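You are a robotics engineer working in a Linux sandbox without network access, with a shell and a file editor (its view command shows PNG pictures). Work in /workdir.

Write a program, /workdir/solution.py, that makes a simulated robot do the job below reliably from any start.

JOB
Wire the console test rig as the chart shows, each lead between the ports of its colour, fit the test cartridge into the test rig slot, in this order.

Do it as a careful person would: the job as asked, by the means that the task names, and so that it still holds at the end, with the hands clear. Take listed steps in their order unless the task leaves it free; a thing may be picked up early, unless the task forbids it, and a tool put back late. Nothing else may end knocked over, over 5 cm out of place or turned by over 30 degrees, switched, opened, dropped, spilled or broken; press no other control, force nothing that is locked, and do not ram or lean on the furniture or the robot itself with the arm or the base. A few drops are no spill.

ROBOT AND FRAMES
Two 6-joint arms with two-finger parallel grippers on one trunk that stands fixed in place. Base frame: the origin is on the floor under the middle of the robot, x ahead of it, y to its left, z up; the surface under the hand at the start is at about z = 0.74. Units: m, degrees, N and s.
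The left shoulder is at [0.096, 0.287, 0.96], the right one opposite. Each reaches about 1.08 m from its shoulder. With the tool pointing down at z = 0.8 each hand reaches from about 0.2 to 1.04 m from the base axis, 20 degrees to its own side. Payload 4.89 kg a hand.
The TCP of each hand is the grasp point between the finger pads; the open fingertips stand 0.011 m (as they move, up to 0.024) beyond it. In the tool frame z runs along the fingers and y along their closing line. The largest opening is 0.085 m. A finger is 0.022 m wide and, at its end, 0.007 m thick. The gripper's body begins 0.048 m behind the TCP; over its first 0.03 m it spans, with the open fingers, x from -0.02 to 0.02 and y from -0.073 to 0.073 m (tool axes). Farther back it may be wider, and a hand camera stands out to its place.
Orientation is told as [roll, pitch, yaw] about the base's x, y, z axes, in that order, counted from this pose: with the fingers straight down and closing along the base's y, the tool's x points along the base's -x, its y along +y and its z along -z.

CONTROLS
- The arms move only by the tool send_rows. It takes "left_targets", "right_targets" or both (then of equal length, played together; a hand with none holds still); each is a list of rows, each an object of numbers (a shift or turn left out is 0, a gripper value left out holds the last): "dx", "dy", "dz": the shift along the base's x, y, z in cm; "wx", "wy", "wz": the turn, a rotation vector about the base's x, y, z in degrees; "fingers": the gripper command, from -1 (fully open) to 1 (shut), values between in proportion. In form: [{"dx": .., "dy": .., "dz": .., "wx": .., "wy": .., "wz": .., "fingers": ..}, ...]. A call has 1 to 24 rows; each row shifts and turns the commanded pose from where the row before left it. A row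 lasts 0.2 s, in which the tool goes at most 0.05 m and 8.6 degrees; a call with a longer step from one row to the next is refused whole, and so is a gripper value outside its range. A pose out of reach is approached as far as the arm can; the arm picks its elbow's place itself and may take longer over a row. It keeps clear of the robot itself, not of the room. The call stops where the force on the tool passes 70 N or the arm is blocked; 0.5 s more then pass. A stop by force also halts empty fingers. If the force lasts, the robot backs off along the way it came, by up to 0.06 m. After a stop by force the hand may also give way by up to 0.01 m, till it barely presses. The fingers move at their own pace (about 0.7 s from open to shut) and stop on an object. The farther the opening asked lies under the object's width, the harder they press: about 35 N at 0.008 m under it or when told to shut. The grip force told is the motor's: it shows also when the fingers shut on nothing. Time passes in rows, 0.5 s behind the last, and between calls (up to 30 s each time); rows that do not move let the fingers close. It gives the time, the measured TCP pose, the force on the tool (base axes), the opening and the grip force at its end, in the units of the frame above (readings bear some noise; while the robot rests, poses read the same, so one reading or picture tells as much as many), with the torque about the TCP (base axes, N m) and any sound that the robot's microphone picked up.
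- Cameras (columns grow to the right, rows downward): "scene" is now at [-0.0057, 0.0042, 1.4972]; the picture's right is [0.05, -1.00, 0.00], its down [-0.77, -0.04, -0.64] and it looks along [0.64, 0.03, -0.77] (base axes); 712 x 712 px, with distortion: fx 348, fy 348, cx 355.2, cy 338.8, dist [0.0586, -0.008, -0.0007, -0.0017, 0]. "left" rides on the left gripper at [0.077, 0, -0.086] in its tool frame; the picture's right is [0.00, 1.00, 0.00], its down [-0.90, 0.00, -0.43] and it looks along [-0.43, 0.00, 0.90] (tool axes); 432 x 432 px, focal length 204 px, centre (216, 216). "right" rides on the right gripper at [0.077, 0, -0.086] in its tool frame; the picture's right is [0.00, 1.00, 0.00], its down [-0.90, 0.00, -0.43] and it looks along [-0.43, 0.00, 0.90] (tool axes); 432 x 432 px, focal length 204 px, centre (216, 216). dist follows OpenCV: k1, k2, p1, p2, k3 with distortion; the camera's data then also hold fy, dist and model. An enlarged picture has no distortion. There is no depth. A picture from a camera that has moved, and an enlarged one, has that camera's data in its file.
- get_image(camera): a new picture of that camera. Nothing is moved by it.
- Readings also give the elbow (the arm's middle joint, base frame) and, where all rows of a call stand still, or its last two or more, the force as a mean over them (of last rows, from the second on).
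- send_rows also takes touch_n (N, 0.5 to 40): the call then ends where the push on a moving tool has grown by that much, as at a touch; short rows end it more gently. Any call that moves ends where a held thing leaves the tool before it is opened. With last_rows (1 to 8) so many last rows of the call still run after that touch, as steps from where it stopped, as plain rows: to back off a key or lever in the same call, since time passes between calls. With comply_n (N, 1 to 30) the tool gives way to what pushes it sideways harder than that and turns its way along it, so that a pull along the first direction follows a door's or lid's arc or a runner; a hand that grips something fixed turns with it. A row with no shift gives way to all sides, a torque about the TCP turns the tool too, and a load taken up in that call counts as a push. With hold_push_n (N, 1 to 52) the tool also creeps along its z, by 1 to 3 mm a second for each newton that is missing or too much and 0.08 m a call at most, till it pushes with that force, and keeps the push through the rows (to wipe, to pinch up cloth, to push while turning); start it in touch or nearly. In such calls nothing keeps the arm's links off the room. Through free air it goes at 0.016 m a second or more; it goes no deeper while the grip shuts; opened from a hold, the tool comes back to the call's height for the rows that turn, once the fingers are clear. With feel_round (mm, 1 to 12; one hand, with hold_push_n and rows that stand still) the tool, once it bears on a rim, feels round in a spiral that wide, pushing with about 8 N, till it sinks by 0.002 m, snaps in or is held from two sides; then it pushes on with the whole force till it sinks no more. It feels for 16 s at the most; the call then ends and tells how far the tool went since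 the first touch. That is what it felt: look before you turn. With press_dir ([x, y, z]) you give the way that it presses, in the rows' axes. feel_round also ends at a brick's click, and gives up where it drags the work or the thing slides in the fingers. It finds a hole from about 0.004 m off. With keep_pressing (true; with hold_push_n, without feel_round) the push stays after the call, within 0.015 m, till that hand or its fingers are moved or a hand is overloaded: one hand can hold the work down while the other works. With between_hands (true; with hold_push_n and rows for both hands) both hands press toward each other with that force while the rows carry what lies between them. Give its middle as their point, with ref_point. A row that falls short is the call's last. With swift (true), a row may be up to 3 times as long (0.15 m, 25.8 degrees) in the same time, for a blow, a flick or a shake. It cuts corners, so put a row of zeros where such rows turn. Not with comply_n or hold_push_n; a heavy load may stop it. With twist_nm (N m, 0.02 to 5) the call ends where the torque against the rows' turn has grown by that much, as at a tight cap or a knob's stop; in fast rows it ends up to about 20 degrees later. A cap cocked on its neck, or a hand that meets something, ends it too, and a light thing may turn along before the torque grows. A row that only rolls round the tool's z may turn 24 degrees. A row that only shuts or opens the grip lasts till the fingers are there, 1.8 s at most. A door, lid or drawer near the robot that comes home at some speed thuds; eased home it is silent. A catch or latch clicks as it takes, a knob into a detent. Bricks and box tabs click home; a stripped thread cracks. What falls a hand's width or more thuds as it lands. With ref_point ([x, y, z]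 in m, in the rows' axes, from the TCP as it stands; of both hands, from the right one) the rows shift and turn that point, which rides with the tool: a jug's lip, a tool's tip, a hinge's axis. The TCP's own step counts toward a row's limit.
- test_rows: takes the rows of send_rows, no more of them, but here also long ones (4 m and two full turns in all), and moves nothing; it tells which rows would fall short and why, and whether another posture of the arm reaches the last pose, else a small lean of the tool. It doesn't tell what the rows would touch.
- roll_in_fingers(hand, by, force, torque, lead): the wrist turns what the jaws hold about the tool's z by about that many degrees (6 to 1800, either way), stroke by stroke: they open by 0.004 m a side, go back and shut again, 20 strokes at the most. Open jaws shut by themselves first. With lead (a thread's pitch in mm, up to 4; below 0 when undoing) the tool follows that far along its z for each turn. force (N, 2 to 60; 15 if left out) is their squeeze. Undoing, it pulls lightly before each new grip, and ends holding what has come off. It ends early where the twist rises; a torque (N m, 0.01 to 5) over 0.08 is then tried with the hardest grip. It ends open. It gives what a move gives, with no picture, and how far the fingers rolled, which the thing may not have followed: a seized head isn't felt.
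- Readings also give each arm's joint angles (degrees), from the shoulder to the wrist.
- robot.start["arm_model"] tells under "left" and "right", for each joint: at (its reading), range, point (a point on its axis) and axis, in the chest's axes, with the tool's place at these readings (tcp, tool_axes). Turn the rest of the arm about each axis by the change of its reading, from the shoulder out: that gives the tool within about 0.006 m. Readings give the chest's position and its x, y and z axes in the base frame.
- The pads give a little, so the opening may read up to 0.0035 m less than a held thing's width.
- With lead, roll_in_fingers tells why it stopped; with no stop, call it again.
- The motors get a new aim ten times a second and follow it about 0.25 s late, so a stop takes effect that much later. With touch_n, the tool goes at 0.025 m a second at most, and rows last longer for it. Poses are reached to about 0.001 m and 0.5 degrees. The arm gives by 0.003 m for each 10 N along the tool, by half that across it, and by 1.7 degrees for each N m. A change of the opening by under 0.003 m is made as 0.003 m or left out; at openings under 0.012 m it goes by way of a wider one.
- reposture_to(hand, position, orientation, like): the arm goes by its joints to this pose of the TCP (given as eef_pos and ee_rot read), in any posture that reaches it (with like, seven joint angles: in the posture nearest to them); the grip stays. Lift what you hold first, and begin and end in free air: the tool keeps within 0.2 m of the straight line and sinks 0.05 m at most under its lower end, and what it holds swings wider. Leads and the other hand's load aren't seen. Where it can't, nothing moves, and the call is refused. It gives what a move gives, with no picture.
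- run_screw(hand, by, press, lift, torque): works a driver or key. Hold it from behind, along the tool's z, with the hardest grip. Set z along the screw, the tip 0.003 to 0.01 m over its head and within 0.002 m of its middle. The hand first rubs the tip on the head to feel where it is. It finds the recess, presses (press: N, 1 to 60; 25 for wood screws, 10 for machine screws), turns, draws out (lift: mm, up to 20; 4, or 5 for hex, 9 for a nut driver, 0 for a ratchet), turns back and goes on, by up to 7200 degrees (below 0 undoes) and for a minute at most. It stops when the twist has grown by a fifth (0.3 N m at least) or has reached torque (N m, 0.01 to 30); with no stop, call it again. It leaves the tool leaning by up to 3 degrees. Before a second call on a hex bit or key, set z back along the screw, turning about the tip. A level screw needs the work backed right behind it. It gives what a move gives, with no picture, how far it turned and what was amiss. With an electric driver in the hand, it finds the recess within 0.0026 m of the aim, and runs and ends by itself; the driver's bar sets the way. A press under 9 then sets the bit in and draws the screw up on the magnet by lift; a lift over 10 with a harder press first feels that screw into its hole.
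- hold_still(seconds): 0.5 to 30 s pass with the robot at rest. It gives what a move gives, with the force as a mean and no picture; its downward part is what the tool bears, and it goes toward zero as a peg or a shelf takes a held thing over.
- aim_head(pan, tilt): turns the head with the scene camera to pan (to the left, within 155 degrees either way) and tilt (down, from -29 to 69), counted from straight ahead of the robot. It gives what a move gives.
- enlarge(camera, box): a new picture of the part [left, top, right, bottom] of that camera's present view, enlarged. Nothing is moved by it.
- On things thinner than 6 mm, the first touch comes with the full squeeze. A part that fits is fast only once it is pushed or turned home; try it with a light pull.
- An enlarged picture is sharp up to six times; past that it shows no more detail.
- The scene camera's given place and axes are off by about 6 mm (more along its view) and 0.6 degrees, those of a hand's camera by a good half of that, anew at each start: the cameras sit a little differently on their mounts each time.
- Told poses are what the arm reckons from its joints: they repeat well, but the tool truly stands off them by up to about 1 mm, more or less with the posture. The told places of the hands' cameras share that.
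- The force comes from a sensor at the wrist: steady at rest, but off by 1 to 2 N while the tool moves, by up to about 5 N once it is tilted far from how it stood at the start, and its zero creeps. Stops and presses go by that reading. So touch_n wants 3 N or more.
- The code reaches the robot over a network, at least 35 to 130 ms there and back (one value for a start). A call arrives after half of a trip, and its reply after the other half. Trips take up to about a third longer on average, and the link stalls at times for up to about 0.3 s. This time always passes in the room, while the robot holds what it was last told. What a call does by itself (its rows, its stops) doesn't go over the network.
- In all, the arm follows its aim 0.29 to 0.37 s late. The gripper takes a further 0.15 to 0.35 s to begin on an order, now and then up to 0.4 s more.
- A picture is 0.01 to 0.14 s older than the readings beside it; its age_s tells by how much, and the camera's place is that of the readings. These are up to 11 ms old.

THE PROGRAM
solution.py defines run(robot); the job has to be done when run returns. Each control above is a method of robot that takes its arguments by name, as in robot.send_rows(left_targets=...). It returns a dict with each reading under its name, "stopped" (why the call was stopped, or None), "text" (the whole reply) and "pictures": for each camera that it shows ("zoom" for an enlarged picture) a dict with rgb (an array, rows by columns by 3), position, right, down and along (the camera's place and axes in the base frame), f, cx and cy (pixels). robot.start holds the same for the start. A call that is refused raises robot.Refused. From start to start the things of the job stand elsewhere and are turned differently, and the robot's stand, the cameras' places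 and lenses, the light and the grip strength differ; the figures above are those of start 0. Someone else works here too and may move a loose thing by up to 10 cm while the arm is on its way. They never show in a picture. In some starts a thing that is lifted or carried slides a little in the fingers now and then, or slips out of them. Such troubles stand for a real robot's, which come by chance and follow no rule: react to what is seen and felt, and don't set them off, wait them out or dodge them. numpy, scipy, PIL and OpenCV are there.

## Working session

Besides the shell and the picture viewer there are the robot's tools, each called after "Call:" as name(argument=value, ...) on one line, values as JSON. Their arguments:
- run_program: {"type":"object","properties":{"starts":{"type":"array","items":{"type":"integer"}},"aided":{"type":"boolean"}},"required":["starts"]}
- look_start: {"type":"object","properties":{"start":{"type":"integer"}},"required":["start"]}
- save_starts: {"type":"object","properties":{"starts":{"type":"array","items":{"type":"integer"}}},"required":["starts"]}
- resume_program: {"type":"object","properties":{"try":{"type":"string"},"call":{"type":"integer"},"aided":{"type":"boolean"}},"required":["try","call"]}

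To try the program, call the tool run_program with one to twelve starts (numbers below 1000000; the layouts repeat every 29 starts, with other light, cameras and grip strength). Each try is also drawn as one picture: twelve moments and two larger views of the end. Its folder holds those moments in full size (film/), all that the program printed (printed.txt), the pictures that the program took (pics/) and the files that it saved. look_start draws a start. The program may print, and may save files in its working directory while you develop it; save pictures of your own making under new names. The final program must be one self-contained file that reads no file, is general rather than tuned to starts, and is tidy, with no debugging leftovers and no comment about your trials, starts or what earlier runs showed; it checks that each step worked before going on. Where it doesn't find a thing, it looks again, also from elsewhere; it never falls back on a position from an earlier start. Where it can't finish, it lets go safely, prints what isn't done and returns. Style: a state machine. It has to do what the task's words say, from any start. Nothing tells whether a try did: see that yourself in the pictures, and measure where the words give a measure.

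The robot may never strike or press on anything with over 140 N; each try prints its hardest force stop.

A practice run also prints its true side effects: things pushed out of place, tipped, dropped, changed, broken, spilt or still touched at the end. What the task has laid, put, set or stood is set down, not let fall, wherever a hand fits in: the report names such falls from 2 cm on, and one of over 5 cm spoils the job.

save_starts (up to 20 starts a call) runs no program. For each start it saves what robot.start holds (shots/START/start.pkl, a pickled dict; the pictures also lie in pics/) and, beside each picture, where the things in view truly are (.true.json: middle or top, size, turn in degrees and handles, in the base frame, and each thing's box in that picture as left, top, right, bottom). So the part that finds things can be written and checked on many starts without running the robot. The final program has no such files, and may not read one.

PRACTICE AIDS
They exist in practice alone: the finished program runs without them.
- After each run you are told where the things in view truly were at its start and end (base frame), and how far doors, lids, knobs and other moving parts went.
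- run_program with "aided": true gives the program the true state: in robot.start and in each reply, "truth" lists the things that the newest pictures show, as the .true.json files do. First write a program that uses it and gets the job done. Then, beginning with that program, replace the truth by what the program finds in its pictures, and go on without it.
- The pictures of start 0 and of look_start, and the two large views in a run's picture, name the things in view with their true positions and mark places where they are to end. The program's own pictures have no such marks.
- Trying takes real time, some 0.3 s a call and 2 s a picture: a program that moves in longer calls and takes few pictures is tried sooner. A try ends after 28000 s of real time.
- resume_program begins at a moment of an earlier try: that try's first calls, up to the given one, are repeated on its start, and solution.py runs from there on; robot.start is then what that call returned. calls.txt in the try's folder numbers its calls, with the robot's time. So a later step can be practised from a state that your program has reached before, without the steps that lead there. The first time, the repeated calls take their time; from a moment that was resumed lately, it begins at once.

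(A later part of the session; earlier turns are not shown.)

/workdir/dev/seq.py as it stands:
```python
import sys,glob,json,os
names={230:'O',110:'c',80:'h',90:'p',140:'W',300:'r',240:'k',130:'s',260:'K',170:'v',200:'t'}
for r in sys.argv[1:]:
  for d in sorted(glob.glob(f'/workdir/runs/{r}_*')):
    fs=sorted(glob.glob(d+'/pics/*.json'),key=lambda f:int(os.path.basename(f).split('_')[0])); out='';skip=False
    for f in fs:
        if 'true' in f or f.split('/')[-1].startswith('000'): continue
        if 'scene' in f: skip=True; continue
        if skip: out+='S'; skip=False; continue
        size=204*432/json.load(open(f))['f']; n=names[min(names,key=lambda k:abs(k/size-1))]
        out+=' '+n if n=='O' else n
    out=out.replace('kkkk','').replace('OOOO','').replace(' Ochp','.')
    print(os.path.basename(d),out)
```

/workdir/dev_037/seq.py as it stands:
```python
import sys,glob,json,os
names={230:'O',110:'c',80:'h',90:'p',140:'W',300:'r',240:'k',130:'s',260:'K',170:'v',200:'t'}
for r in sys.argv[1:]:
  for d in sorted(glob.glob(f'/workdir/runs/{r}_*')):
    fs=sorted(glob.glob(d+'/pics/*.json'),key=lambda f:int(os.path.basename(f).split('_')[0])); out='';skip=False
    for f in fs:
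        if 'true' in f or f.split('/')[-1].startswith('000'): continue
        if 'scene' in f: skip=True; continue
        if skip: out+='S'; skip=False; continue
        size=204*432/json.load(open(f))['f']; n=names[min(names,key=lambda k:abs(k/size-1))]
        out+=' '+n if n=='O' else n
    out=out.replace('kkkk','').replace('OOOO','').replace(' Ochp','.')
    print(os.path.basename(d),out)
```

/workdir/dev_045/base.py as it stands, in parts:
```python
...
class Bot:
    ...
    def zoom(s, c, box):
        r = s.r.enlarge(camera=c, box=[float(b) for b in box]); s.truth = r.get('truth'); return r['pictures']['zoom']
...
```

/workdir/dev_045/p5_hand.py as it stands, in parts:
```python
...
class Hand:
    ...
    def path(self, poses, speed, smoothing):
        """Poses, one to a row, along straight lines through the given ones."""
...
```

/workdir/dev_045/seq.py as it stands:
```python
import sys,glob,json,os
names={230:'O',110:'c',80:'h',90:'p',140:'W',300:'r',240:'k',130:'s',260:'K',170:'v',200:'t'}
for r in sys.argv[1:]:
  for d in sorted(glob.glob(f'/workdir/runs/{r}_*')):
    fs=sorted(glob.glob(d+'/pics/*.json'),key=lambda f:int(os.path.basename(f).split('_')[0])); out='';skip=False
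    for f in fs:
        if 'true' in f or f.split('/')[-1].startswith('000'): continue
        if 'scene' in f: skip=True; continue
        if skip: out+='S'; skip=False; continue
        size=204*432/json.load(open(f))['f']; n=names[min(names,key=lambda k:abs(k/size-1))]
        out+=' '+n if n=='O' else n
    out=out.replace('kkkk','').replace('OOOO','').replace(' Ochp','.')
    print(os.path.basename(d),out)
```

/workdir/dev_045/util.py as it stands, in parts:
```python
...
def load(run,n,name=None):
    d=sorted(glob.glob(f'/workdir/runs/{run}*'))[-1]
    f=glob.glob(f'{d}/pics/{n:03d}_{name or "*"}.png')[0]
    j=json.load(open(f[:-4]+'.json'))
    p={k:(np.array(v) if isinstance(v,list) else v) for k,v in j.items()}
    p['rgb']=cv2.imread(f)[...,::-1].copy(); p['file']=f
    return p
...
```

Call:
run_program(starts=[754,755,756,757,758,759,760,761,762,763,764,765])

```text
start 754: the program ran to its end; ended at 672 s after 378 calls; force stops 0; side effects: none; picture: runs/045_start754/film.png
truly, at the start (base frame, m): patch lead middle [0.655, 0.533, 0.743]; power plug middle [0.749, 0.554, 0.746], turned -90.0 degrees; power plug middle [0.749, 0.512, 0.746], turned -90.0 degrees; patch lead middle [0.656, 0.601, 0.743]; phono plug middle [0.748, 0.622, 0.746], turned -90.0 degrees; phono plug middle [0.748, 0.58, 0.746], turned -90.0 degrees; patch lead middle [0.795, 0.581, 0.746]; phono plug middle [0.848, 0.573, 0.746], turned -125.0 degrees; phono plug middle [0.824, 0.539, 0.746], turned -125.0 degrees; patch lead middle [0.583, -0.475, 0.743]; phono plug middle [0.659, -0.417, 0.746], turned -65.0 degrees; phono plug middle [0.677, -0.455, 0.746], turned -65.0 degrees; patch lead middle [0.756, -0.552, 0.743]; monitor plug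 middle [0.84, -0.502, 0.746], turned -72.0 degrees; monitor plug middle [0.854, -0.542, 0.746], turned -72.0 degrees; test cartridge middle [0.818, 0.417, 0.785], turned -1.0 degrees
truly, at the end (base frame, m): patch lead middle [0.685, 0.278, 0.762]; power plug middle [0.774, 0.323, 0.784], turned -91.0 degrees; power plug middle [0.773, 0.231, 0.784], turned -91.0 degrees; patch lead middle [0.725, 0.002, 0.763]; phono plug middle [0.769, -0.092, 0.784], turned -90.0 degrees; phono plug middle [0.771, 0.081, 0.784], turned -91.0 degrees; patch lead middle [0.72, 0.075, 0.782]; phono plug middle [0.772, 0.17, 0.784], turned -87.0 degrees; phono plug middle [0.77, -0.002, 0.784], turned 89.0 degrees; patch lead middle [0.736, 0.033, 0.786]; phono plug middle [0.769, -0.047, 0.783], turned -91.0 degrees; phono plug middle [0.771, 0.126, 0.784], turned -90.0 degrees; patch lead middle [0.68, -0.196, 0.778]; monitor plug middle [0.769, -0.259, 0.784], turned -91.0 degrees; monitor plug middle [0.771, -0.146, 0.784], turned 90.0 degrees; test cartridge middle [0.84, 0.155, 0.847], turned -91.0 degrees
Done: the rig is wired and the cartridge is fitted.

start 755: the program ran to its end; ended at 548 s after 312 calls; force stops 0; side effects: none; picture: runs/045_start755/film.png
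truly, at the start (base frame, m): patch lead middle [0.447, 0.495, 0.743]; power plug middle [0.543, 0.497, 0.746], turned -101.0 degrees; power plug middle [0.535, 0.456, 0.746], turned -101.0 degrees; patch lead middle [0.506, 0.551, 0.743]; phono plug middle [0.598, 0.572, 0.746], turned -90.0 degrees; phono plug middle [0.598, 0.53, 0.746], turned -90.0 degrees; patch lead middle [0.759, 0.477, 0.743]; phono plug middle [0.821, 0.549, 0.746], turned -54.0 degrees; phono plug middle [0.846, 0.516, 0.746], turned -54.0 degrees; patch lead middle [0.557, -0.486, 0.743]; phono plug middle [0.651, -0.506, 0.746], turned -114.0 degrees; phono plug middle [0.634, -0.544, 0.746], turned -114.0 degrees; patch lead middle [0.436, -0.583, 0.743]; monitor plug middle [0.53, -0.557, 0.746], turned -86.0 degrees; monitor plug middle [0.533, -0.599, 0.746], turned -86.0 degrees; test cartridge middle [0.627, 0.387, 0.785], turned -2.0 degrees
truly, at the end (base frame, m): patch lead middle [0.491, 0.249, 0.763]; power plug middle [0.581, 0.293, 0.784], turned -92.0 degrees; power plug middle [0.578, 0.201, 0.784], turned -92.0 degrees; patch lead middle [0.493, -0.033, 0.764]; phono plug middle [0.574, 0.051, 0.784], turned -91.0 degrees; phono plug middle [0.569, -0.122, 0.784], turned -92.0 degrees; patch lead middle [0.494, 0.052, 0.77]; phono plug middle [0.576, 0.141, 0.784], turned -91.0 degrees; phono plug middle [0.571, -0.032, 0.784], turned -92.0 degrees; patch lead middle [0.496, 0.019, 0.772]; phono plug middle [0.57, -0.077, 0.784], turned -93.0 degrees; phono plug middle [0.575, 0.096, 0.784], turned 89.0 degrees; patch lead middle [0.528, -0.217, 0.761]; monitor plug middle [0.567, -0.289, 0.784], turned -92.0 degrees; monitor plug middle [0.57, -0.176, 0.784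], turned -92.0 degrees; test cartridge middle [0.645, 0.124, 0.847], turned -91.0 degrees
Done: the rig is wired and the cartridge is fitted.

start 756: the program ran to its end; ended at 510 s after 294 calls; force stops 0; side effects: none; picture: runs/045_start756/film.png
truly, at the start (base frame, m): patch lead middle [0.597, 0.512, 0.743]; power plug middle [0.688, 0.541, 0.746], turned -85.0 degrees; power plug middle [0.692, 0.499, 0.746], turned -85.0 degrees; patch lead middle [0.606, 0.604, 0.743]; phono plug middle [0.698, 0.628, 0.746], turned -88.0 degrees; phono plug middle [0.7, 0.586, 0.746], turned -88.0 degrees; patch lead middle [0.896, 0.516, 0.743]; phono plug middle [0.991, 0.516, 0.746], turned -103.0 degrees; phono plug middle [0.982, 0.475, 0.746], turned -103.0 degrees; patch lead middle [0.551, -0.465, 0.743]; phono plug middle [0.644, -0.442, 0.746], turned -88.0 degrees; phono plug middle [0.645, -0.483, 0.746], turned -88.0 degrees; patch lead middle [0.713, -0.468, 0.743]; monitor plug middle [0.807, -0.444, 0.746], turned -118.0 degrees; monitor plug middle [0.787, -0.481, 0.746], turned -118.0 degrees; test cartridge middle [0.733, 0.428, 0.785], turned 0.0 degrees
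truly, at the end (base frame, m): patch lead middle [0.637, 0.31, 0.767]; power plug middle [0.689, 0.241, 0.784], turned -90.0 degrees; power plug middle [0.69, 0.333, 0.784], turned -90.0 degrees; patch lead middle [0.61, 0.005, 0.762]; phono plug middle [0.688, 0.091, 0.784], turned -89.0 degrees; phono plug middle [0.688, -0.082, 0.784], turned -91.0 degrees; patch lead middle [0.609, 0.095, 0.766]; phono plug middle [0.689, 0.181, 0.784], turned -90.0 degrees; phono plug middle [0.688, 0.008, 0.784], turned -92.0 degrees; patch lead middle [0.65, 0.051, 0.775]; phono plug middle [0.688, -0.037, 0.784], turned -90.0 degrees; phono plug middle [0.689, 0.136, 0.784], turned -92.0 degrees; patch lead middle [0.606, -0.212, 0.764]; monitor plug middle [0.69, -0.136, 0.784], turned -90.0 degrees; monitor plug middle [0.69, -0.249, 0.784], turned -91.0 degrees; test cartridge middle [0.757, 0.166, 0.847], turned -90.0 degrees
Done: the rig is wired and the cartridge is fitted.

start 757: the program ran to its end; ended at 506 s after 293 calls; force stops 0; side effects: none; picture: runs/045_start757/film.png
truly, at the start (base frame, m): patch lead middle [0.438, 0.438, 0.743]; power plug middle [0.534, 0.436, 0.746], turned -104.0 degrees; power plug middle [0.524, 0.395, 0.746], turned -104.0 degrees; patch lead middle [0.497, 0.507, 0.743]; phono plug middle [0.59, 0.526, 0.746], turned -92.0 degrees; phono plug middle [0.589, 0.484, 0.746], turned -92.0 degrees; patch lead middle [0.742, 0.358, 0.746]; phono plug middle [0.793, 0.338, 0.746], turned -79.0 degrees; phono plug middle [0.8, 0.297, 0.746], turned -79.0 degrees; patch lead middle [0.485, -0.556, 0.743]; phono plug middle [0.575, -0.524, 0.746], turned -83.0 degrees; phono plug middle [0.58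, -0.566, 0.746], turned -83.0 degrees; patch lead middle [0.628, -0.609, 0.743]; monitor plug middle [0.704, -0.548, 0.746], turned -64.0 degrees; monitor plug middle [0.723, -0.586, 0.746], turned -64.0 degrees; test cartridge middle [0.641, 0.339, 0.785], turned 1.0 degrees
truly, at the end (base frame, m): patch lead middle [0.513, 0.195, 0.763]; power plug middle [0.6, 0.243, 0.784], turned -89.0 degrees; power plug middle [0.602, 0.151, 0.784], turned -89.0 degrees; patch lead middle [0.529, -0.087, 0.764]; phono plug middle [0.606, 0.001, 0.784], turned -87.0 degrees; phono plug middle [0.61, -0.171, 0.784], turned -89.0 degrees; patch lead middle [0.528, 0.012, 0.774]; phono plug middle [0.604, 0.091, 0.784], turned -88.0 degrees; phono plug middle [0.607, -0.081, 0.784], turned -89.0 degrees; patch lead middle [0.526, -0.038, 0.774]; phono plug middle [0.608, -0.126, 0.784], turned -89.0 degrees; phono plug middle [0.605, 0.046, 0.784], turned 92.0 degrees; patch lead middle [0.573, -0.268, 0.762]; monitor plug middle [0.616, -0.338, 0.784], turned -89.0 degrees; monitor plug middle [0.613, -0.225, 0.784], turned -89.0 degrees; test cartridge middle [0.673, 0.078, 0.847], turned -88.0 degrees
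Done: the rig is wired and the cartridge is fitted.

start 758: the program ran to its end; ended at 539 s after 295 calls; force stops 0; side effects: none; picture: runs/045_start758/film.png
truly, at the start (base frame, m): patch lead middle [0.668, 0.413, 0.743]; power plug middle [0.761, 0.421, 0.746], turned -99.0 degrees; power plug middle [0.761, 0.394, 0.746], turned -90.0 degrees; patch lead middle [0.663, 0.501, 0.743]; phono plug middle [0.755, 0.523, 0.746], turned -90.0 degrees; phono plug middle [0.756, 0.481, 0.746], turned -90.0 degrees; patch lead middle [0.77, 0.467, 0.743]; phono plug middle [0.863, 0.489, 0.746], turned -89.0 degrees; phono plug middle [0.863, 0.447, 0.746], turned -89.0 degrees; patch lead middle [0.597, -0.584, 0.743]; phono plug middle [0.674, -0.528, 0.746], turned -67.0 degrees; phono plug middle [0.691, -0.567, 0.746], turned -67.0 degrees; patch lead middle [0.725, -0.596, 0.743]; monitor plug middle [0.826, -0.592, 0.746], turned -114.0 degrees; monitor plug middle [0.809, -0.63, 0.746], turned -114.0 degrees; test cartridge middle [0.778, 0.315, 0.785], turned 2.0 degrees
truly, at the end (base frame, m): patch lead middle [0.679, 0.186, 0.767]; power plug middle [0.742, 0.126, 0.783], turned -88.0 degrees; power plug middle [0.739, 0.218, 0.784], turned -87.0 degrees; patch lead middle [0.683, -0.117, 0.77]; phono plug middle [0.748, -0.024, 0.784], turned -87.0 degrees; phono plug middle [0.755, -0.196, 0.784], turned -88.0 degrees; patch lead middle [0.669, -0.023, 0.766]; phono plug middle [0.745, 0.066, 0.784], turned -87.0 degrees; phono plug middle [0.751, -0.106, 0.784], turned -89.0 degrees; patch lead middle [0.717, -0.068, 0.779]; phono plug middle [0.753, -0.152, 0.784], turned -88.0 degrees; phono plug middle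 [0.746, 0.021, 0.784], turned -90.0 degrees; patch lead middle [0.673, -0.3, 0.77]; monitor plug middle [0.764, -0.363, 0.784], turned -88.0 degrees; monitor plug middle [0.76, -0.251, 0.784], turned 93.0 degrees; test cartridge middle [0.814, 0.054, 0.847], turned -88.0 degrees
Done: the rig is wired and the cartridge is fitted.

start 759: the program ran to its end; ended at 1221 s after 669 calls; force stops 0; side effects: none; picture: runs/045_start759/film.png
truly, at the start (base frame, m): patch lead middle [0.498, 0.421, 0.743]; power plug middle [0.566, 0.489, 0.746], turned -58.0 degrees; power plug middle [0.588, 0.453, 0.746], turned -58.0 degrees; patch lead middle [0.456, 0.551, 0.743]; phono plug middle [0.548, 0.572, 0.746], turned -90.0 degrees; phono plug middle [0.548, 0.53, 0.746], turned -90.0 degrees; patch lead middle [0.671, 0.418, 0.743]; phono plug middle [0.753, 0.437, 0.746], turned -71.0 degrees; phono plug middle [0.767, 0.398, 0.746], turned -71.0 degrees; patch lead middle [0.402, -0.518, 0.743]; phono plug middle [0.491, -0.484, 0.746], turned -82.0 degrees; phono plug middle [0.498, -0.529, 0.747], turned -83.0 degrees; patch lead middle [0.54, -0.535, 0.743]; monitor plug middle [0.636, -0.519, 0.746], turned -92.0 degrees; monitor plug middle [0.634, -0.561, 0.746], turned -92.0 degrees; test cartridge middle [0.587, 0.363, 0.785], turned 0.0 degrees
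truly, at the end (base frame, m): patch lead middle [0.455, 0.222, 0.762]; power plug middle [0.543, 0.268, 0.784], turned -90.0 degrees; power plug middle [0.543, 0.176, 0.783], turned -91.0 degrees; patch lead middle [0.478, -0.059, 0.775]; phono plug middle [0.542, -0.147, 0.784], turned -91.0 degrees; phono plug middle [0.543, 0.026, 0.784], turned -89.0 degrees; patch lead middle [0.463, 0.036, 0.77]; phono plug middle [0.543, 0.116, 0.784], turned -89.0 degrees; phono plug middle [0.542, -0.057, 0.784], turned -91.0 degrees; patch lead middle [0.463, -0.011, 0.771]; phono plug middle [0.542, -0.102, 0.784], turned -91.0 degrees; phono plug middle [0.543, 0.071, 0.784], turned 90.0 degrees; patch lead middle [0.455, -0.257, 0.763]; monitor plug middle [0.544, -0.201, 0.784], turned -90.0 degrees; monitor plug middle [0.544, -0.314, 0.784], turned -90.0 degrees; test cartridge middle [0.612, 0.101, 0.847], turned -90.0 degrees
Done: the rig is wired and the cartridge is fitted.

start 760: the program ran to its end; ended at 516 s after 293 calls; force stops 0; side effects: none; picture: runs/045_start760/film.png
truly, at the start (base frame, m): patch lead middle [0.49, 0.317, 0.743]; power plug middle [0.56, 0.382, 0.746], turned -60.0 degrees; power plug middle [0.581, 0.346, 0.746], turned -60.0 degrees; patch lead middle [0.415, 0.434, 0.743]; phono plug middle [0.504, 0.466, 0.746], turned -83.0 degrees; phono plug middle [0.509, 0.425, 0.746], turned -83.0 degrees; patch lead middle [0.78, 0.326, 0.743]; phono plug middle [0.874, 0.34, 0.746], turned -94.0 degrees; phono plug middle [0.871, 0.299, 0.746], turned -94.0 degrees; patch lead middle [0.557, -0.647, 0.743]; phono plug middle [0.633, -0.642, 0.746], turned -71.0 degrees; phono plug middle [0.647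, -0.681, 0.746], turned -71.0 degrees; patch lead middle [0.413, -0.657, 0.742]; monitor plug middle [0.51, -0.652, 0.746], turned -99.0 degrees; monitor plug middle [0.504, -0.694, 0.746], turned -99.0 degrees; test cartridge middle [0.647, 0.269, 0.785], turned -3.0 degrees
truly, at the end (base frame, m): patch lead middle [0.509, 0.135, 0.763]; power plug middle [0.6, 0.176, 0.784], turned -93.0 degrees; power plug middle [0.595, 0.085, 0.784], turned -93.0 degrees; patch lead middle [0.504, -0.147, 0.765]; phono plug middle [0.587, -0.065, 0.784], turned -92.0 degrees; phono plug middle [0.579, -0.237, 0.784], turned -94.0 degrees; patch lead middle [0.507, -0.057, 0.77]; phono plug middle [0.592, 0.024, 0.784], turned -92.0 degrees; phono plug middle [0.583, -0.148, 0.784], turned -94.0 degrees; patch lead middle [0.511, -0.104, 0.775]; phono plug middle [0.581, -0.193, 0.783], turned -93.0 degrees; phono plug middle [0.59, -0.02, 0.783], turned 89.0 degrees; patch lead middle [0.487, -0.344, 0.763]; monitor plug middle [0.579, -0.292, 0.784], turned -93.0 degrees; monitor plug middle [0.573, -0.405, 0.784], turned -93.0 degrees; test cartridge middle [0.66, 0.006, 0.847], turned -93.0 degrees
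Done: the rig is wired and the cartridge is fitted.

start 761: the program ran to its end; ended at 512 s after 293 calls; force stops 0; side effects: none; picture: runs/045_start761/film.png
truly, at the start (base frame, m): patch lead middle [0.563, 0.428, 0.743]; power plug middle [0.658, 0.441, 0.746], turned -95.0 degrees; power plug middle [0.654, 0.399, 0.746], turned -95.0 degrees; patch lead middle [0.556, 0.501, 0.743]; phono plug middle [0.648, 0.522, 0.746], turned -90.0 degrees; phono plug middle [0.648, 0.48, 0.746], turned -90.0 degrees; patch lead middle [0.796, 0.46, 0.743]; phono plug middle [0.886, 0.489, 0.746], turned -85.0 degrees; phono plug middle [0.89, 0.447, 0.746], turned -85.0 degrees; patch lead middle [0.542, -0.559, 0.745]; phono plug middle [0.635, -0.538, 0.746], turned -88.0 degrees; phono plug middle [0.636, -0.571, 0.746], turned -90.0 degrees; patch lead middle [0.615, -0.58, 0.743]; monitor plug middle [0.713, -0.573, 0.746], turned -98.0 degrees; monitor plug middle [0.706, -0.614, 0.746], turned -97.0 degrees; test cartridge middle [0.711, 0.318, 0.785], turned -1.0 degrees
truly, at the end (base frame, m): patch lead middle [0.576, 0.18, 0.762]; power plug middle [0.665, 0.224, 0.784], turned -91.0 degrees; power plug middle [0.663, 0.132, 0.783], turned -92.0 degrees; patch lead middle [0.592, -0.103, 0.77]; phono plug middle [0.656, -0.191, 0.784], turned -92.0 degrees; phono plug middle [0.66, -0.019, 0.784], turned -90.0 degrees; patch lead middle [0.582, -0.013, 0.763]; phono plug middle [0.662, 0.072, 0.784], turned -91.0 degrees; phono plug middle [0.658, -0.101, 0.784], turned -92.0 degrees; patch lead middle [0.602, -0.05, 0.765]; phono plug middle [0.657, -0.146, 0.784], turned -92.0 degrees; phono plug middle [0.661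, 0.027, 0.784], turned -92.0 degrees; patch lead middle [0.567, -0.299, 0.763]; monitor plug middle [0.657, -0.245, 0.784], turned -91.0 degrees; monitor plug middle [0.655, -0.358, 0.784], turned -92.0 degrees; test cartridge middle [0.73, 0.055, 0.847], turned -91.0 degrees
Done: the rig is wired and the cartridge is fitted.

start 762: the program ran to its end; ended at 489 s after 292 calls; force stops 0; side effects: none; picture: runs/045_start762/film.png
truly, at the start (base frame, m): patch lead middle [0.562, 0.526, 0.743]; power plug middle [0.653, 0.556, 0.746], turned -85.0 degrees; power plug middle [0.657, 0.514, 0.746], turned -85.0 degrees; patch lead middle [0.459, 0.616, 0.742]; phono plug middle [0.554, 0.621, 0.746], turned -100.0 degrees; phono plug middle [0.547, 0.579, 0.746], turned -100.0 degrees; patch lead middle [0.779, 0.518, 0.743]; phono plug middle [0.859, 0.568, 0.746], turned -71.0 degrees; phono plug middle [0.874, 0.529, 0.746], turned -70.0 degrees; patch lead middle [0.686, -0.512, 0.743]; phono plug middle [0.779, -0.49, 0.746], turned -89.0 degrees; phono plug middle [0.779, -0.532, 0.746], turned -89.0 degrees; patch lead middle [0.615, -0.485, 0.745]; monitor plug middle [0.712, -0.471, 0.746], turned -94.0 degrees; monitor plug middle [0.709, -0.513, 0.746], turned -96.0 degrees; test cartridge middle [0.717, 0.424, 0.785], turned -8.0 degrees
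truly, at the end (base frame, m): patch lead middle [0.566, 0.303, 0.763]; power plug middle [0.661, 0.336, 0.784], turned -98.0 degrees; power plug middle [0.648, 0.245, 0.784], turned -98.0 degrees; patch lead middle [0.536, 0.022, 0.764]; phono plug middle [0.626, 0.096, 0.784], turned -97.0 degrees; phono plug middle [0.602, -0.075, 0.784], turned -99.0 degrees; patch lead middle [0.546, 0.107, 0.772]; phono plug middle [0.639, 0.185, 0.784], turned -97.0 degrees; phono plug middle [0.614, 0.014, 0.784], turned -99.0 degrees; patch lead middle [0.546, 0.074, 0.774]; phono plug middle [0.608, -0.03, 0.784], turned -99.0 degrees; phono plug middle [0.633, 0.141, 0.784], turned 82.0 degrees; patch lead middle [0.5, -0.173, 0.763]; monitor plug middle [0.596, -0.129, 0.784], turned -98.0 degrees; monitor plug middle [0.58, -0.24, 0.784], turned -98.0 degrees; test cartridge middle [0.705, 0.161, 0.847], turned -98.0 degrees
Done: the rig is wired and the cartridge is fitted.

start 763: the program ran to its end; ended at 640 s after 360 calls; force stops 0; side effects: none; picture: runs/045_start763/film.png
truly, at the start (base frame, m): patch lead middle [0.518, 0.453, 0.745]; power plug middle [0.608, 0.483, 0.746], turned -86.0 degrees; power plug middle [0.611, 0.441, 0.746], turned -86.0 degrees; patch lead middle [0.444, 0.47, 0.743]; phono plug middle [0.539, 0.476, 0.746], turned -99.0 degrees; phono plug middle [0.532, 0.434, 0.746], turned -99.0 degrees; patch lead middle [0.791, 0.382, 0.743]; phono plug middle [0.873, 0.412, 0.746], turned -69.0 degrees; phono plug middle [0.888, 0.373, 0.746], turned -69.0 degrees; patch lead middle [0.527, -0.549, 0.743]; phono plug middle [0.622, -0.538, 0.746], turned -96.0 degrees; phono plug middle [0.617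, -0.58, 0.746], turned -97.0 degrees; patch lead middle [0.587, -0.578, 0.744]; monitor plug middle [0.685, -0.586, 0.746], turned -108.0 degrees; monitor plug middle [0.672, -0.626, 0.746], turned -107.0 degrees; test cartridge middle [0.663, 0.335, 0.785], turned -6.0 degrees
truly, at the end (base frame, m): patch lead middle [0.521, 0.213, 0.763]; power plug middle [0.612, 0.244, 0.784], turned -96.0 degrees; power plug middle [0.602, 0.153, 0.784], turned -97.0 degrees; patch lead middle [0.499, -0.074, 0.763]; phono plug middle [0.586, 0.004, 0.784], turned -95.0 degrees; phono plug middle [0.567, -0.168, 0.784], turned -97.0 degrees; patch lead middle [0.52, 0.014, 0.785]; phono plug middle [0.577, -0.078, 0.784], turned -97.0 degrees; phono plug middle [0.596, 0.093, 0.784], turned -95.0 degrees; patch lead middle [0.512, -0.027, 0.795]; phono plug middle [0.572, -0.123, 0.784], turned -96.0 degrees; phono plug middle [0.591, 0.049, 0.784], turned 85.0 degrees; patch lead middle [0.469, -0.262, 0.78]; monitor plug middle [0.552, -0.334, 0.784], turned -96.0 degrees; monitor plug middle [0.564, -0.222, 0.784], turned 84.0 degrees; test cartridge middle [0.662, 0.071, 0.847], turned -96.0 degrees
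Done: the rig is wired and the cartridge is fitted.

start 764: the program ran to its end; ended at 525 s after 300 calls; force stops 0; side effects: none; picture: runs/045_start764/film.png
truly, at the start (base frame, m): patch lead middle [0.603, 0.562, 0.743]; power plug middle [0.694, 0.596, 0.746], turned -87.0 degrees; power plug middle [0.696, 0.554, 0.746], turned -87.0 degrees; patch lead middle [0.451, 0.624, 0.743]; phono plug middle [0.546, 0.619, 0.746], turned -105.0 degrees; phono plug middle [0.534, 0.579, 0.746], turned -105.0 degrees; patch lead middle [0.76, 0.45, 0.751]; phono plug middle [0.84, 0.498, 0.746], turned -72.0 degrees; phono plug middle [0.853, 0.458, 0.746], turned -72.0 degrees; patch lead middle [0.489, -0.434, 0.743]; phono plug middle [0.583, -0.418, 0.746], turned -93.0 degrees; phono plug middle [0.581, -0.46, 0.746], turned -93.0 degrees; patch lead middle [0.578, -0.505, 0.743]; monitor plug middle [0.675, -0.493, 0.746], turned -95.0 degrees; monitor plug middle [0.672, -0.535, 0.746], turned -95.0 degrees; test cartridge middle [0.659, 0.431, 0.785], turned -4.0 degrees
truly, at the end (base frame, m): patch lead middle [0.517, 0.296, 0.763]; power plug middle [0.609, 0.339, 0.784], turned -94.0 degrees; power plug middle [0.602, 0.248, 0.784], turned -95.0 degrees; patch lead middle [0.506, 0.018, 0.763]; phono plug middle [0.59, 0.098, 0.784], turned -93.0 degrees; phono plug middle [0.577, -0.074, 0.784], turned -95.0 degrees; patch lead middle [0.511, 0.107, 0.768]; phono plug middle [0.597, 0.188, 0.784], turned -94.0 degrees; phono plug middle [0.584, 0.015, 0.784], turned -95.0 degrees; patch lead middle [0.507, 0.063, 0.764]; phono plug middle [0.594, 0.142, 0.783], turned -93.0 degrees; phono plug middle [0.581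, -0.029, 0.784], turned -96.0 degrees; patch lead middle [0.505, -0.163, 0.774]; monitor plug middle [0.567, -0.241, 0.784], turned -95.0 degrees; monitor plug middle [0.576, -0.128, 0.784], turned -94.0 degrees; test cartridge middle [0.665, 0.168, 0.847], turned -94.0 degrees
Done: the rig is wired and the cartridge is fitted.

start 765: the program ran to its end; ended at 505 s after 294 calls; force stops 0; side effects: none; picture: runs/045_start765/film.png
truly, at the start (base frame, m): patch lead middle [0.478, 0.557, 0.745]; power plug middle [0.559, 0.62, 0.746], turned -62.0 degrees; power plug middle [0.574, 0.555, 0.746], turned -75.0 degrees; patch lead middle [0.545, 0.613, 0.743]; phono plug middle [0.638, 0.629, 0.746], turned -94.0 degrees; phono plug middle [0.637, 0.587, 0.746], turned -91.0 degrees; patch lead middle [0.771, 0.462, 0.747]; phono plug middle [0.821, 0.459, 0.746], turned -60.0 degrees; phono plug middle [0.842, 0.423, 0.746], turned -60.0 degrees; patch lead middle [0.454, -0.459, 0.743]; phono plug middle [0.541, -0.419, 0.746], turned -75.0 degrees; phono plug middle [0.548, -0.459, 0.746], turned -80.0 degrees; patch lead middle [0.465, -0.523, 0.743]; monitor plug middle [0.561, -0.511, 0.746], turned -94.0 degrees; monitor plug middle [0.559, -0.552, 0.746], turned -95.0 degrees; test cartridge middle [0.666, 0.445, 0.785], turned -4.0 degrees
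truly, at the end (base frame, m): patch lead middle [0.525, 0.312, 0.763]; power plug middle [0.616, 0.353, 0.784], turned -93.0 degrees; power plug middle [0.611, 0.261, 0.784], turned -93.0 degrees; patch lead middle [0.517, 0.03, 0.764]; phono plug middle [0.601, 0.111, 0.784], turned -93.0 degrees; phono plug middle [0.59, -0.061, 0.784], turned -94.0 degrees; patch lead middle [0.576, 0.131, 0.799]; phono plug middle [0.596, 0.029, 0.784], turned -94.0 degrees; phono plug middle [0.607, 0.201, 0.784], turned -93.0 degrees; patch lead middle [0.565, 0.072, 0.777]; phono plug middle [0.593, -0.016, 0.784], turned -94.0 degrees; phono plug middle [0.604, 0.157, 0.784], turned -94.0 degrees; patch lead middle [0.546, -0.155, 0.761]; monitor plug middle [0.582, -0.228, 0.784], turned -94.0 degrees; monitor plug middle [0.589, -0.115, 0.784], turned -94.0 degrees; test cartridge middle [0.674, 0.182, 0.847], turned -94.0 degrees
Done: the rig is wired and the cartridge is fitted.
```

```bash
cd /workdir; python3 dev/seq.py 045
```

```text
045_start754 SrrSSS....... OSSS Ohphpp OSSS O Ohp OSSS.p..WWWWWKvvts
045_start755 SrrSSS..... Ohp.....WWWWWKvvts
045_start756 SrrSSS..........WWWWWKvvts
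045_start757 SrrSSS..........WWWWWKvvts
045_start758 SrrSSS..........WWWWWKvvts
045_start759 SrrSSS O..........WWWWWKvvtWKvvvvvvWKvvvvvvtWKvvvvvvtWKvvvvvvtWKvvvvvvtWKSKvvvvvvtWKvvvvvvtWKvvvvvvtWKvvvvvvtWKvvvvvvtWKvvvvvvtWKvvvvvvtWKvvvvvtWKvvvvtWKvvvvts
045_start760 SrrSSS..........WWWWWKvvts
045_start761 SrrSSS O..........WWWWWKvvts
045_start762 SrrSSS..........WWWWWKvvts
045_start763 SrrSSS.. O..h.... Ohp Och...WWWWWKvvts
045_start764 SrrSSS..hp........WWWWWKvvts
045_start765 SrrSSS.. O........WWWWWKvvts
```

```bash
cd /workdir; cat dev/p4_z_cartridge.py; python3 - <<'E'
import glob,json,os,cv2,numpy as np
names={230:'O',110:'c',80:'h',90:'p',140:'W',300:'r',240:'k',130:'s',260:'K',170:'v',200:'t'}
d='runs/045_start759'
fs=sorted(glob.glob(d+'/pics/*zoom.json'),key=lambda f:int(os.path.basename(f).split('_')[0]))
sel=[]
for f in fs:
    size=204*432/json.load(open(f))['f']; n=names[min(names,key=lambda k:abs(k/size-1))]
    if n in 'Kt' and int(os.path.basename(f).split('_')[0])>300: sel.append((n,f))
ims=[]
for n,f in sel:
    im=cv2.resize(cv2.imread(f[:-5]+'.png'),(250,250),interpolation=cv2.INTER_AREA); cv2.putText(im,n+os.path.basename(f)[:3],(3,15),0,.5,(0,255,255),1); ims.append(im)
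while len(ims)%6: ims.append(ims[0]*0)
cv2.imwrite('tmp/a.png',np.vstack([np.hstack(ims[i:i+6]) for i in range(0,len(ims),6)]))
E
```

```text
# ------------------------------------------------------------------ finding the cartridge

CARTRIDGE_CORNERS = box_points((-CARTRIDGE_SIZE / 2, CARTRIDGE_SIZE / 2))
# Parts of the labelled face, in the cartridge's axes: the label, and the purple above and below it.
LABEL = ((-0.006, -0.024, 0.003), (-0.006, 0.024, 0.021))
ABOVE_LABEL = ((-0.006, -0.024, 0.027), (-0.006, 0.024, 0.028))
BELOW_LABEL = ((-0.006, -0.024, -0.012), (-0.006, 0.024, -0.004))


@dataclass
class Cartridge:
    """The cartridge's pose. Fitted in the slot, it has the axes of the rig."""
    middle: np.ndarray
    axes: np.ndarray
    label_seen: bool = False       # if not, it may be half turned about any of its axes

    def places(self, own_places):
        return self.middle + own_places @ self.axes.T

    def shows_in(self, view):
        inside = self.places(0.7 * box_points((-CARTRIDGE_SIZE / 2, CARTRIDGE_SIZE / 2), 7))
        return view.sample(view.colours["purple"], inside[None]).mean() > 0.3

    def label_contrast(self, view):
        """How clearly a view shows the label where it should be, up to 1."""
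        if unit(self.middle - view.position) @ self.axes[:, 0] < 0.2:
            return 0.0
        label, *round_it = (view.sample(view.colours["purple"], self.places(box_points(part, 12))[None]).mean()
                            for part in (LABEL, ABOVE_LABEL, BELOW_LABEL))
        return min(round_it) - label

    def turned_by_label(self, views):
        """The cartridge with its axes set by the label, if one of the views shows that."""
        turns = [Cartridge(self.middle, self.axes * (a, b, a * b), True) for a, b in product((1, -1), repeat=2)]
        contrasts = [max(map(cartridge.label_contrast, views)) for cartridge in turns]
        return turns[np.argmax(contrasts)] if max(contrasts) > 0.35 else self


def cartridge_pixels(view):
    """The pixels of the cartridge in a view, or None."""
    pixels = largest_patch(view.colours["purple"] > 0.5)
    return pixels if len(pixels) > 200 else None


def fit_cartridge(views):
    """Fit the cartridge's box to its silhouettes in two or more views. None if it doesn't fit."""
    angles = np.radians(np.arange(0, 360, 10))
    ways = np.array([np.cos(angles), np.sin(angles)])
    extents = [(cartridge_pixels(view) @ ways).max(axis=0) + 1.0 for view in views]
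    across = [np.eye(3) - np.outer(ray, ray)
              for ray in (view.ray(cartridge_pixels(view).mean(axis=0)) for view in views)]
    middle = np.linalg.lstsq(sum(across), sum(a @ view.position for a, view in zip(across, views)), rcond=None)[0]

    def misses(middle, axes):
        corners = middle + CARTRIDGE_CORNERS @ np.swapaxes(axes, -1, -2)
        return np.concatenate([((view.project(corners) @ ways).max(axis=-2) - extent)
                               * np.linalg.norm(middle - view.position) / view.f
                               for view, extent in zip(views, extents)], axis=-1)

    def errors(values):
        """A silhouette may well fall short of the box, where that is hidden or dark, but not go beyond it."""
        miss = misses(values[:3] / 30, Rotation.from_rotvec(values[3:]).as_matrix()) / 0.0005
        return np.where(miss > 0, np.sqrt(np.log1p(miss ** 2)), miss / (1 + miss ** 2) ** 0.25)

    turns = Rotation.from_euler("xyz", list(product(range(0, 180, 15), repeat=3)), degrees=True)
    likely = np.argsort((misses(middle, turns.as_matrix()) ** 2).sum(axis=1))[:24:3]
    best = min((least_squares(errors, np.r_[middle * 30, turns[i].as_rotvec()], max_nfev=40) for i in likely),
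               key=lambda fit: fit.cost)
    cartridge = Cartridge(best.x[:3] / 30, Rotation.from_rotvec(best.x[3:]).as_matrix())
    miss = misses(cartridge.middle, cartridge.axes)
    LOG('cartfit', len(views), (abs(miss) < 0.001).mean(), miss.min(), best.cost)
    return cartridge.turned_by_label(views) if (abs(miss) < 0.001).mean() > 0.6 and miss.min() > -0.002 else None
```

View /workdir/tmp/a.png

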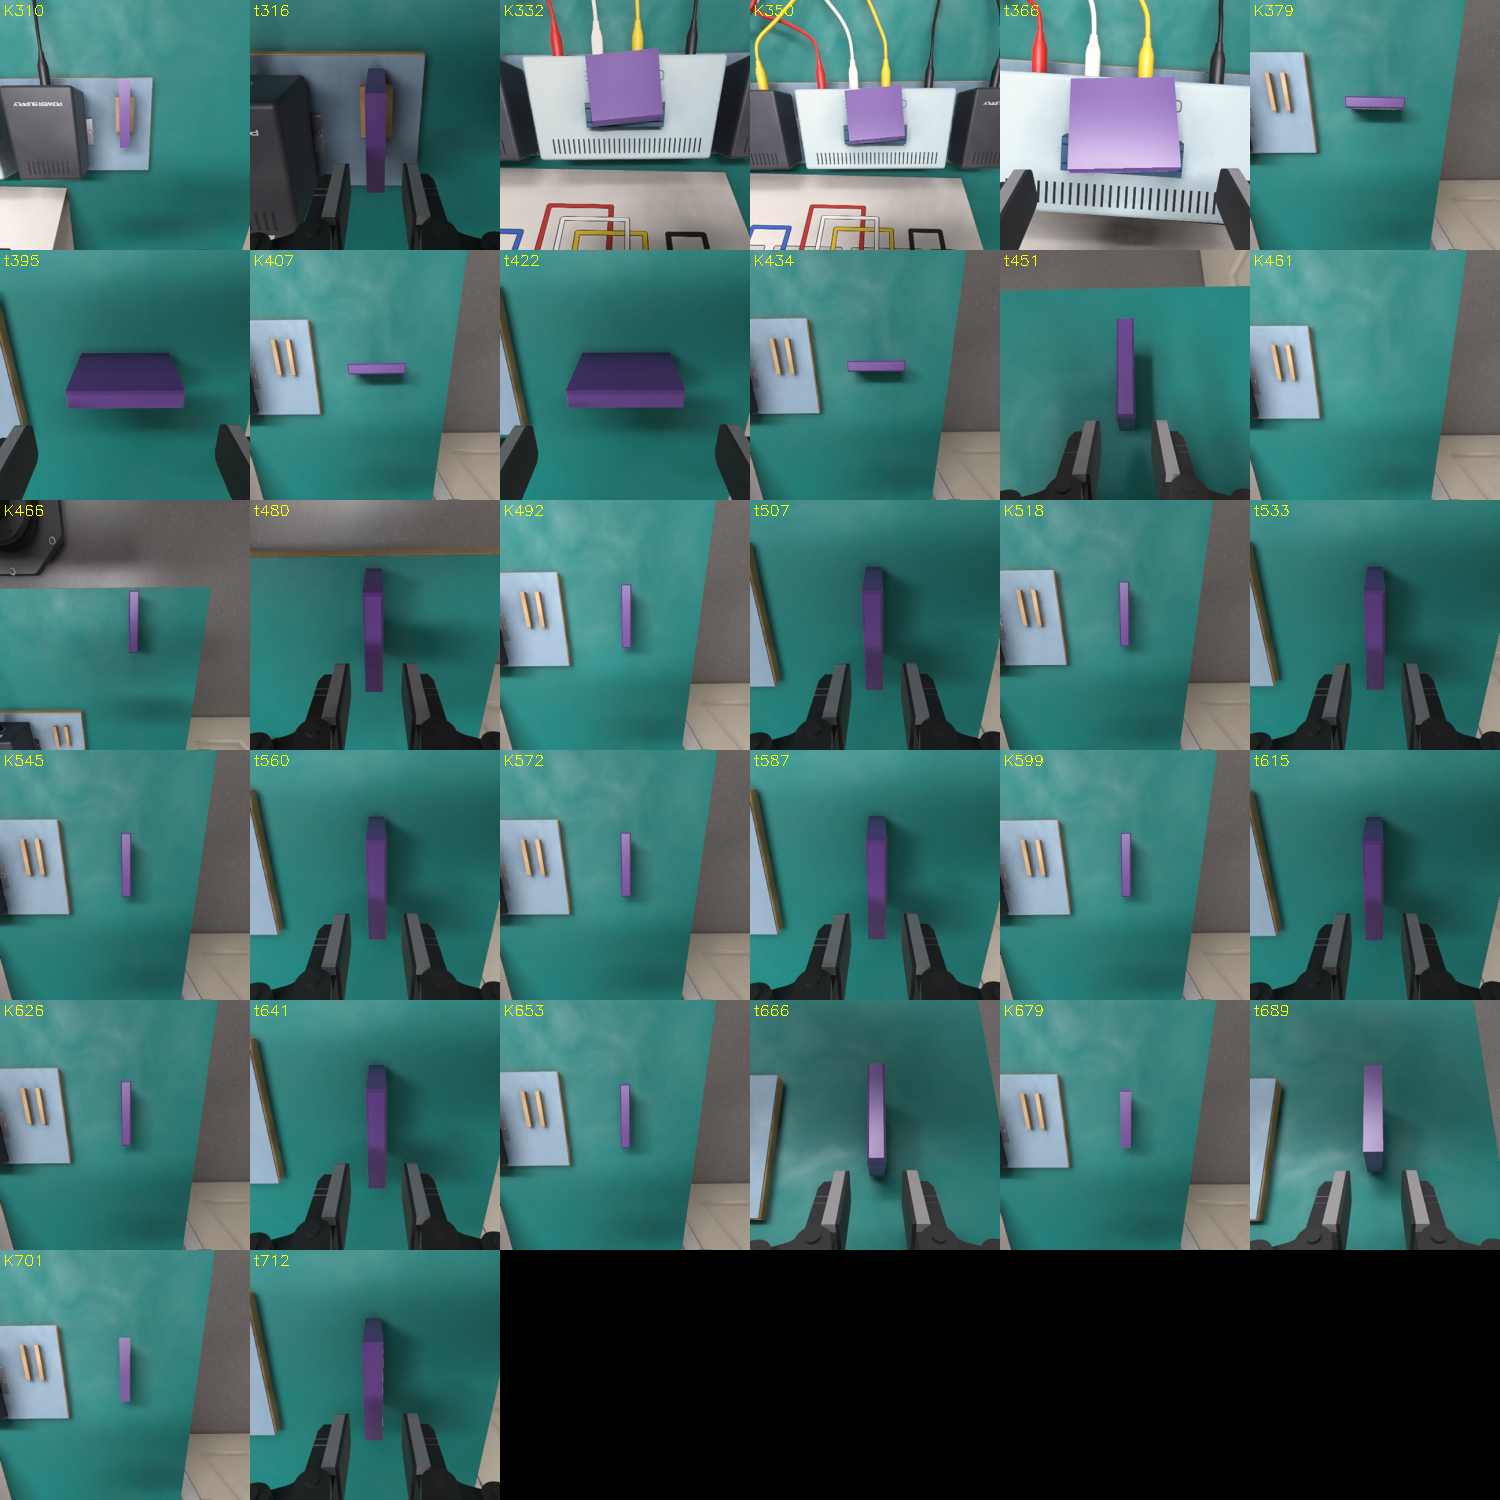

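```bash
cd /workdir; python3 - <<'E'
import glob,json,os,cv2,numpy as np
d='runs/045_start759'
fs=sorted(glob.glob(d+'/pics/*zoom.png'),key=lambda f:int(os.path.basename(f).split('_')[0]))
ims=[]
for lo,hi in ((380,394),(435,450),(493,506),(654,665),(680,688),(702,711)):
    row=[]
    for f in fs:
        if lo<=int(os.path.basename(f).split('_')[0])<=hi:
            im=cv2.resize(cv2.imread(f),(250,250),interpolation=cv2.INTER_AREA); cv2.putText(im,os.path.basename(f)[:3],(3,15),0,.5,(0,255,255),1); row.append(im)
    while len(row)<6: row.append(row[0]*0)
    ims.append(np.hstack(row[:6]))
cv2.imwrite('tmp/a.png',np.vstack(ims))
E
awk '$1>=285 && $1<=312' runs/045_start759/calls.txt | tr '\n' ';'
```

```text
285 480.4 s send_rows;286 482.2 s send_rows;287 485.3 s send_rows;288 485.4 s enlarge;289 487.0 s send_rows;290 487.0 s enlarge;291 488.2 s send_rows;292 488.2 s enlarge;293 491.7 s send_rows;294 491.8 s enlarge;295 495.0 s send_rows;296 495.1 s enlarge;297 498.4 s send_rows;298 498.4 s enlarge;299 500.9 s send_rows;300 501.0 s enlarge;301 506.7 s send_rows;302 510.3 s send_rows;303 510.3 s enlarge;304 515.3 s send_rows;305 515.4 s enlarge;306 516.5 s send_rows;307 516.6 s enlarge;308 517.8 s send_rows;309 517.8 s enlarge;310 521.2 s send_rows;311 521.2 s enlarge;312 524.5 s send_rows;
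```

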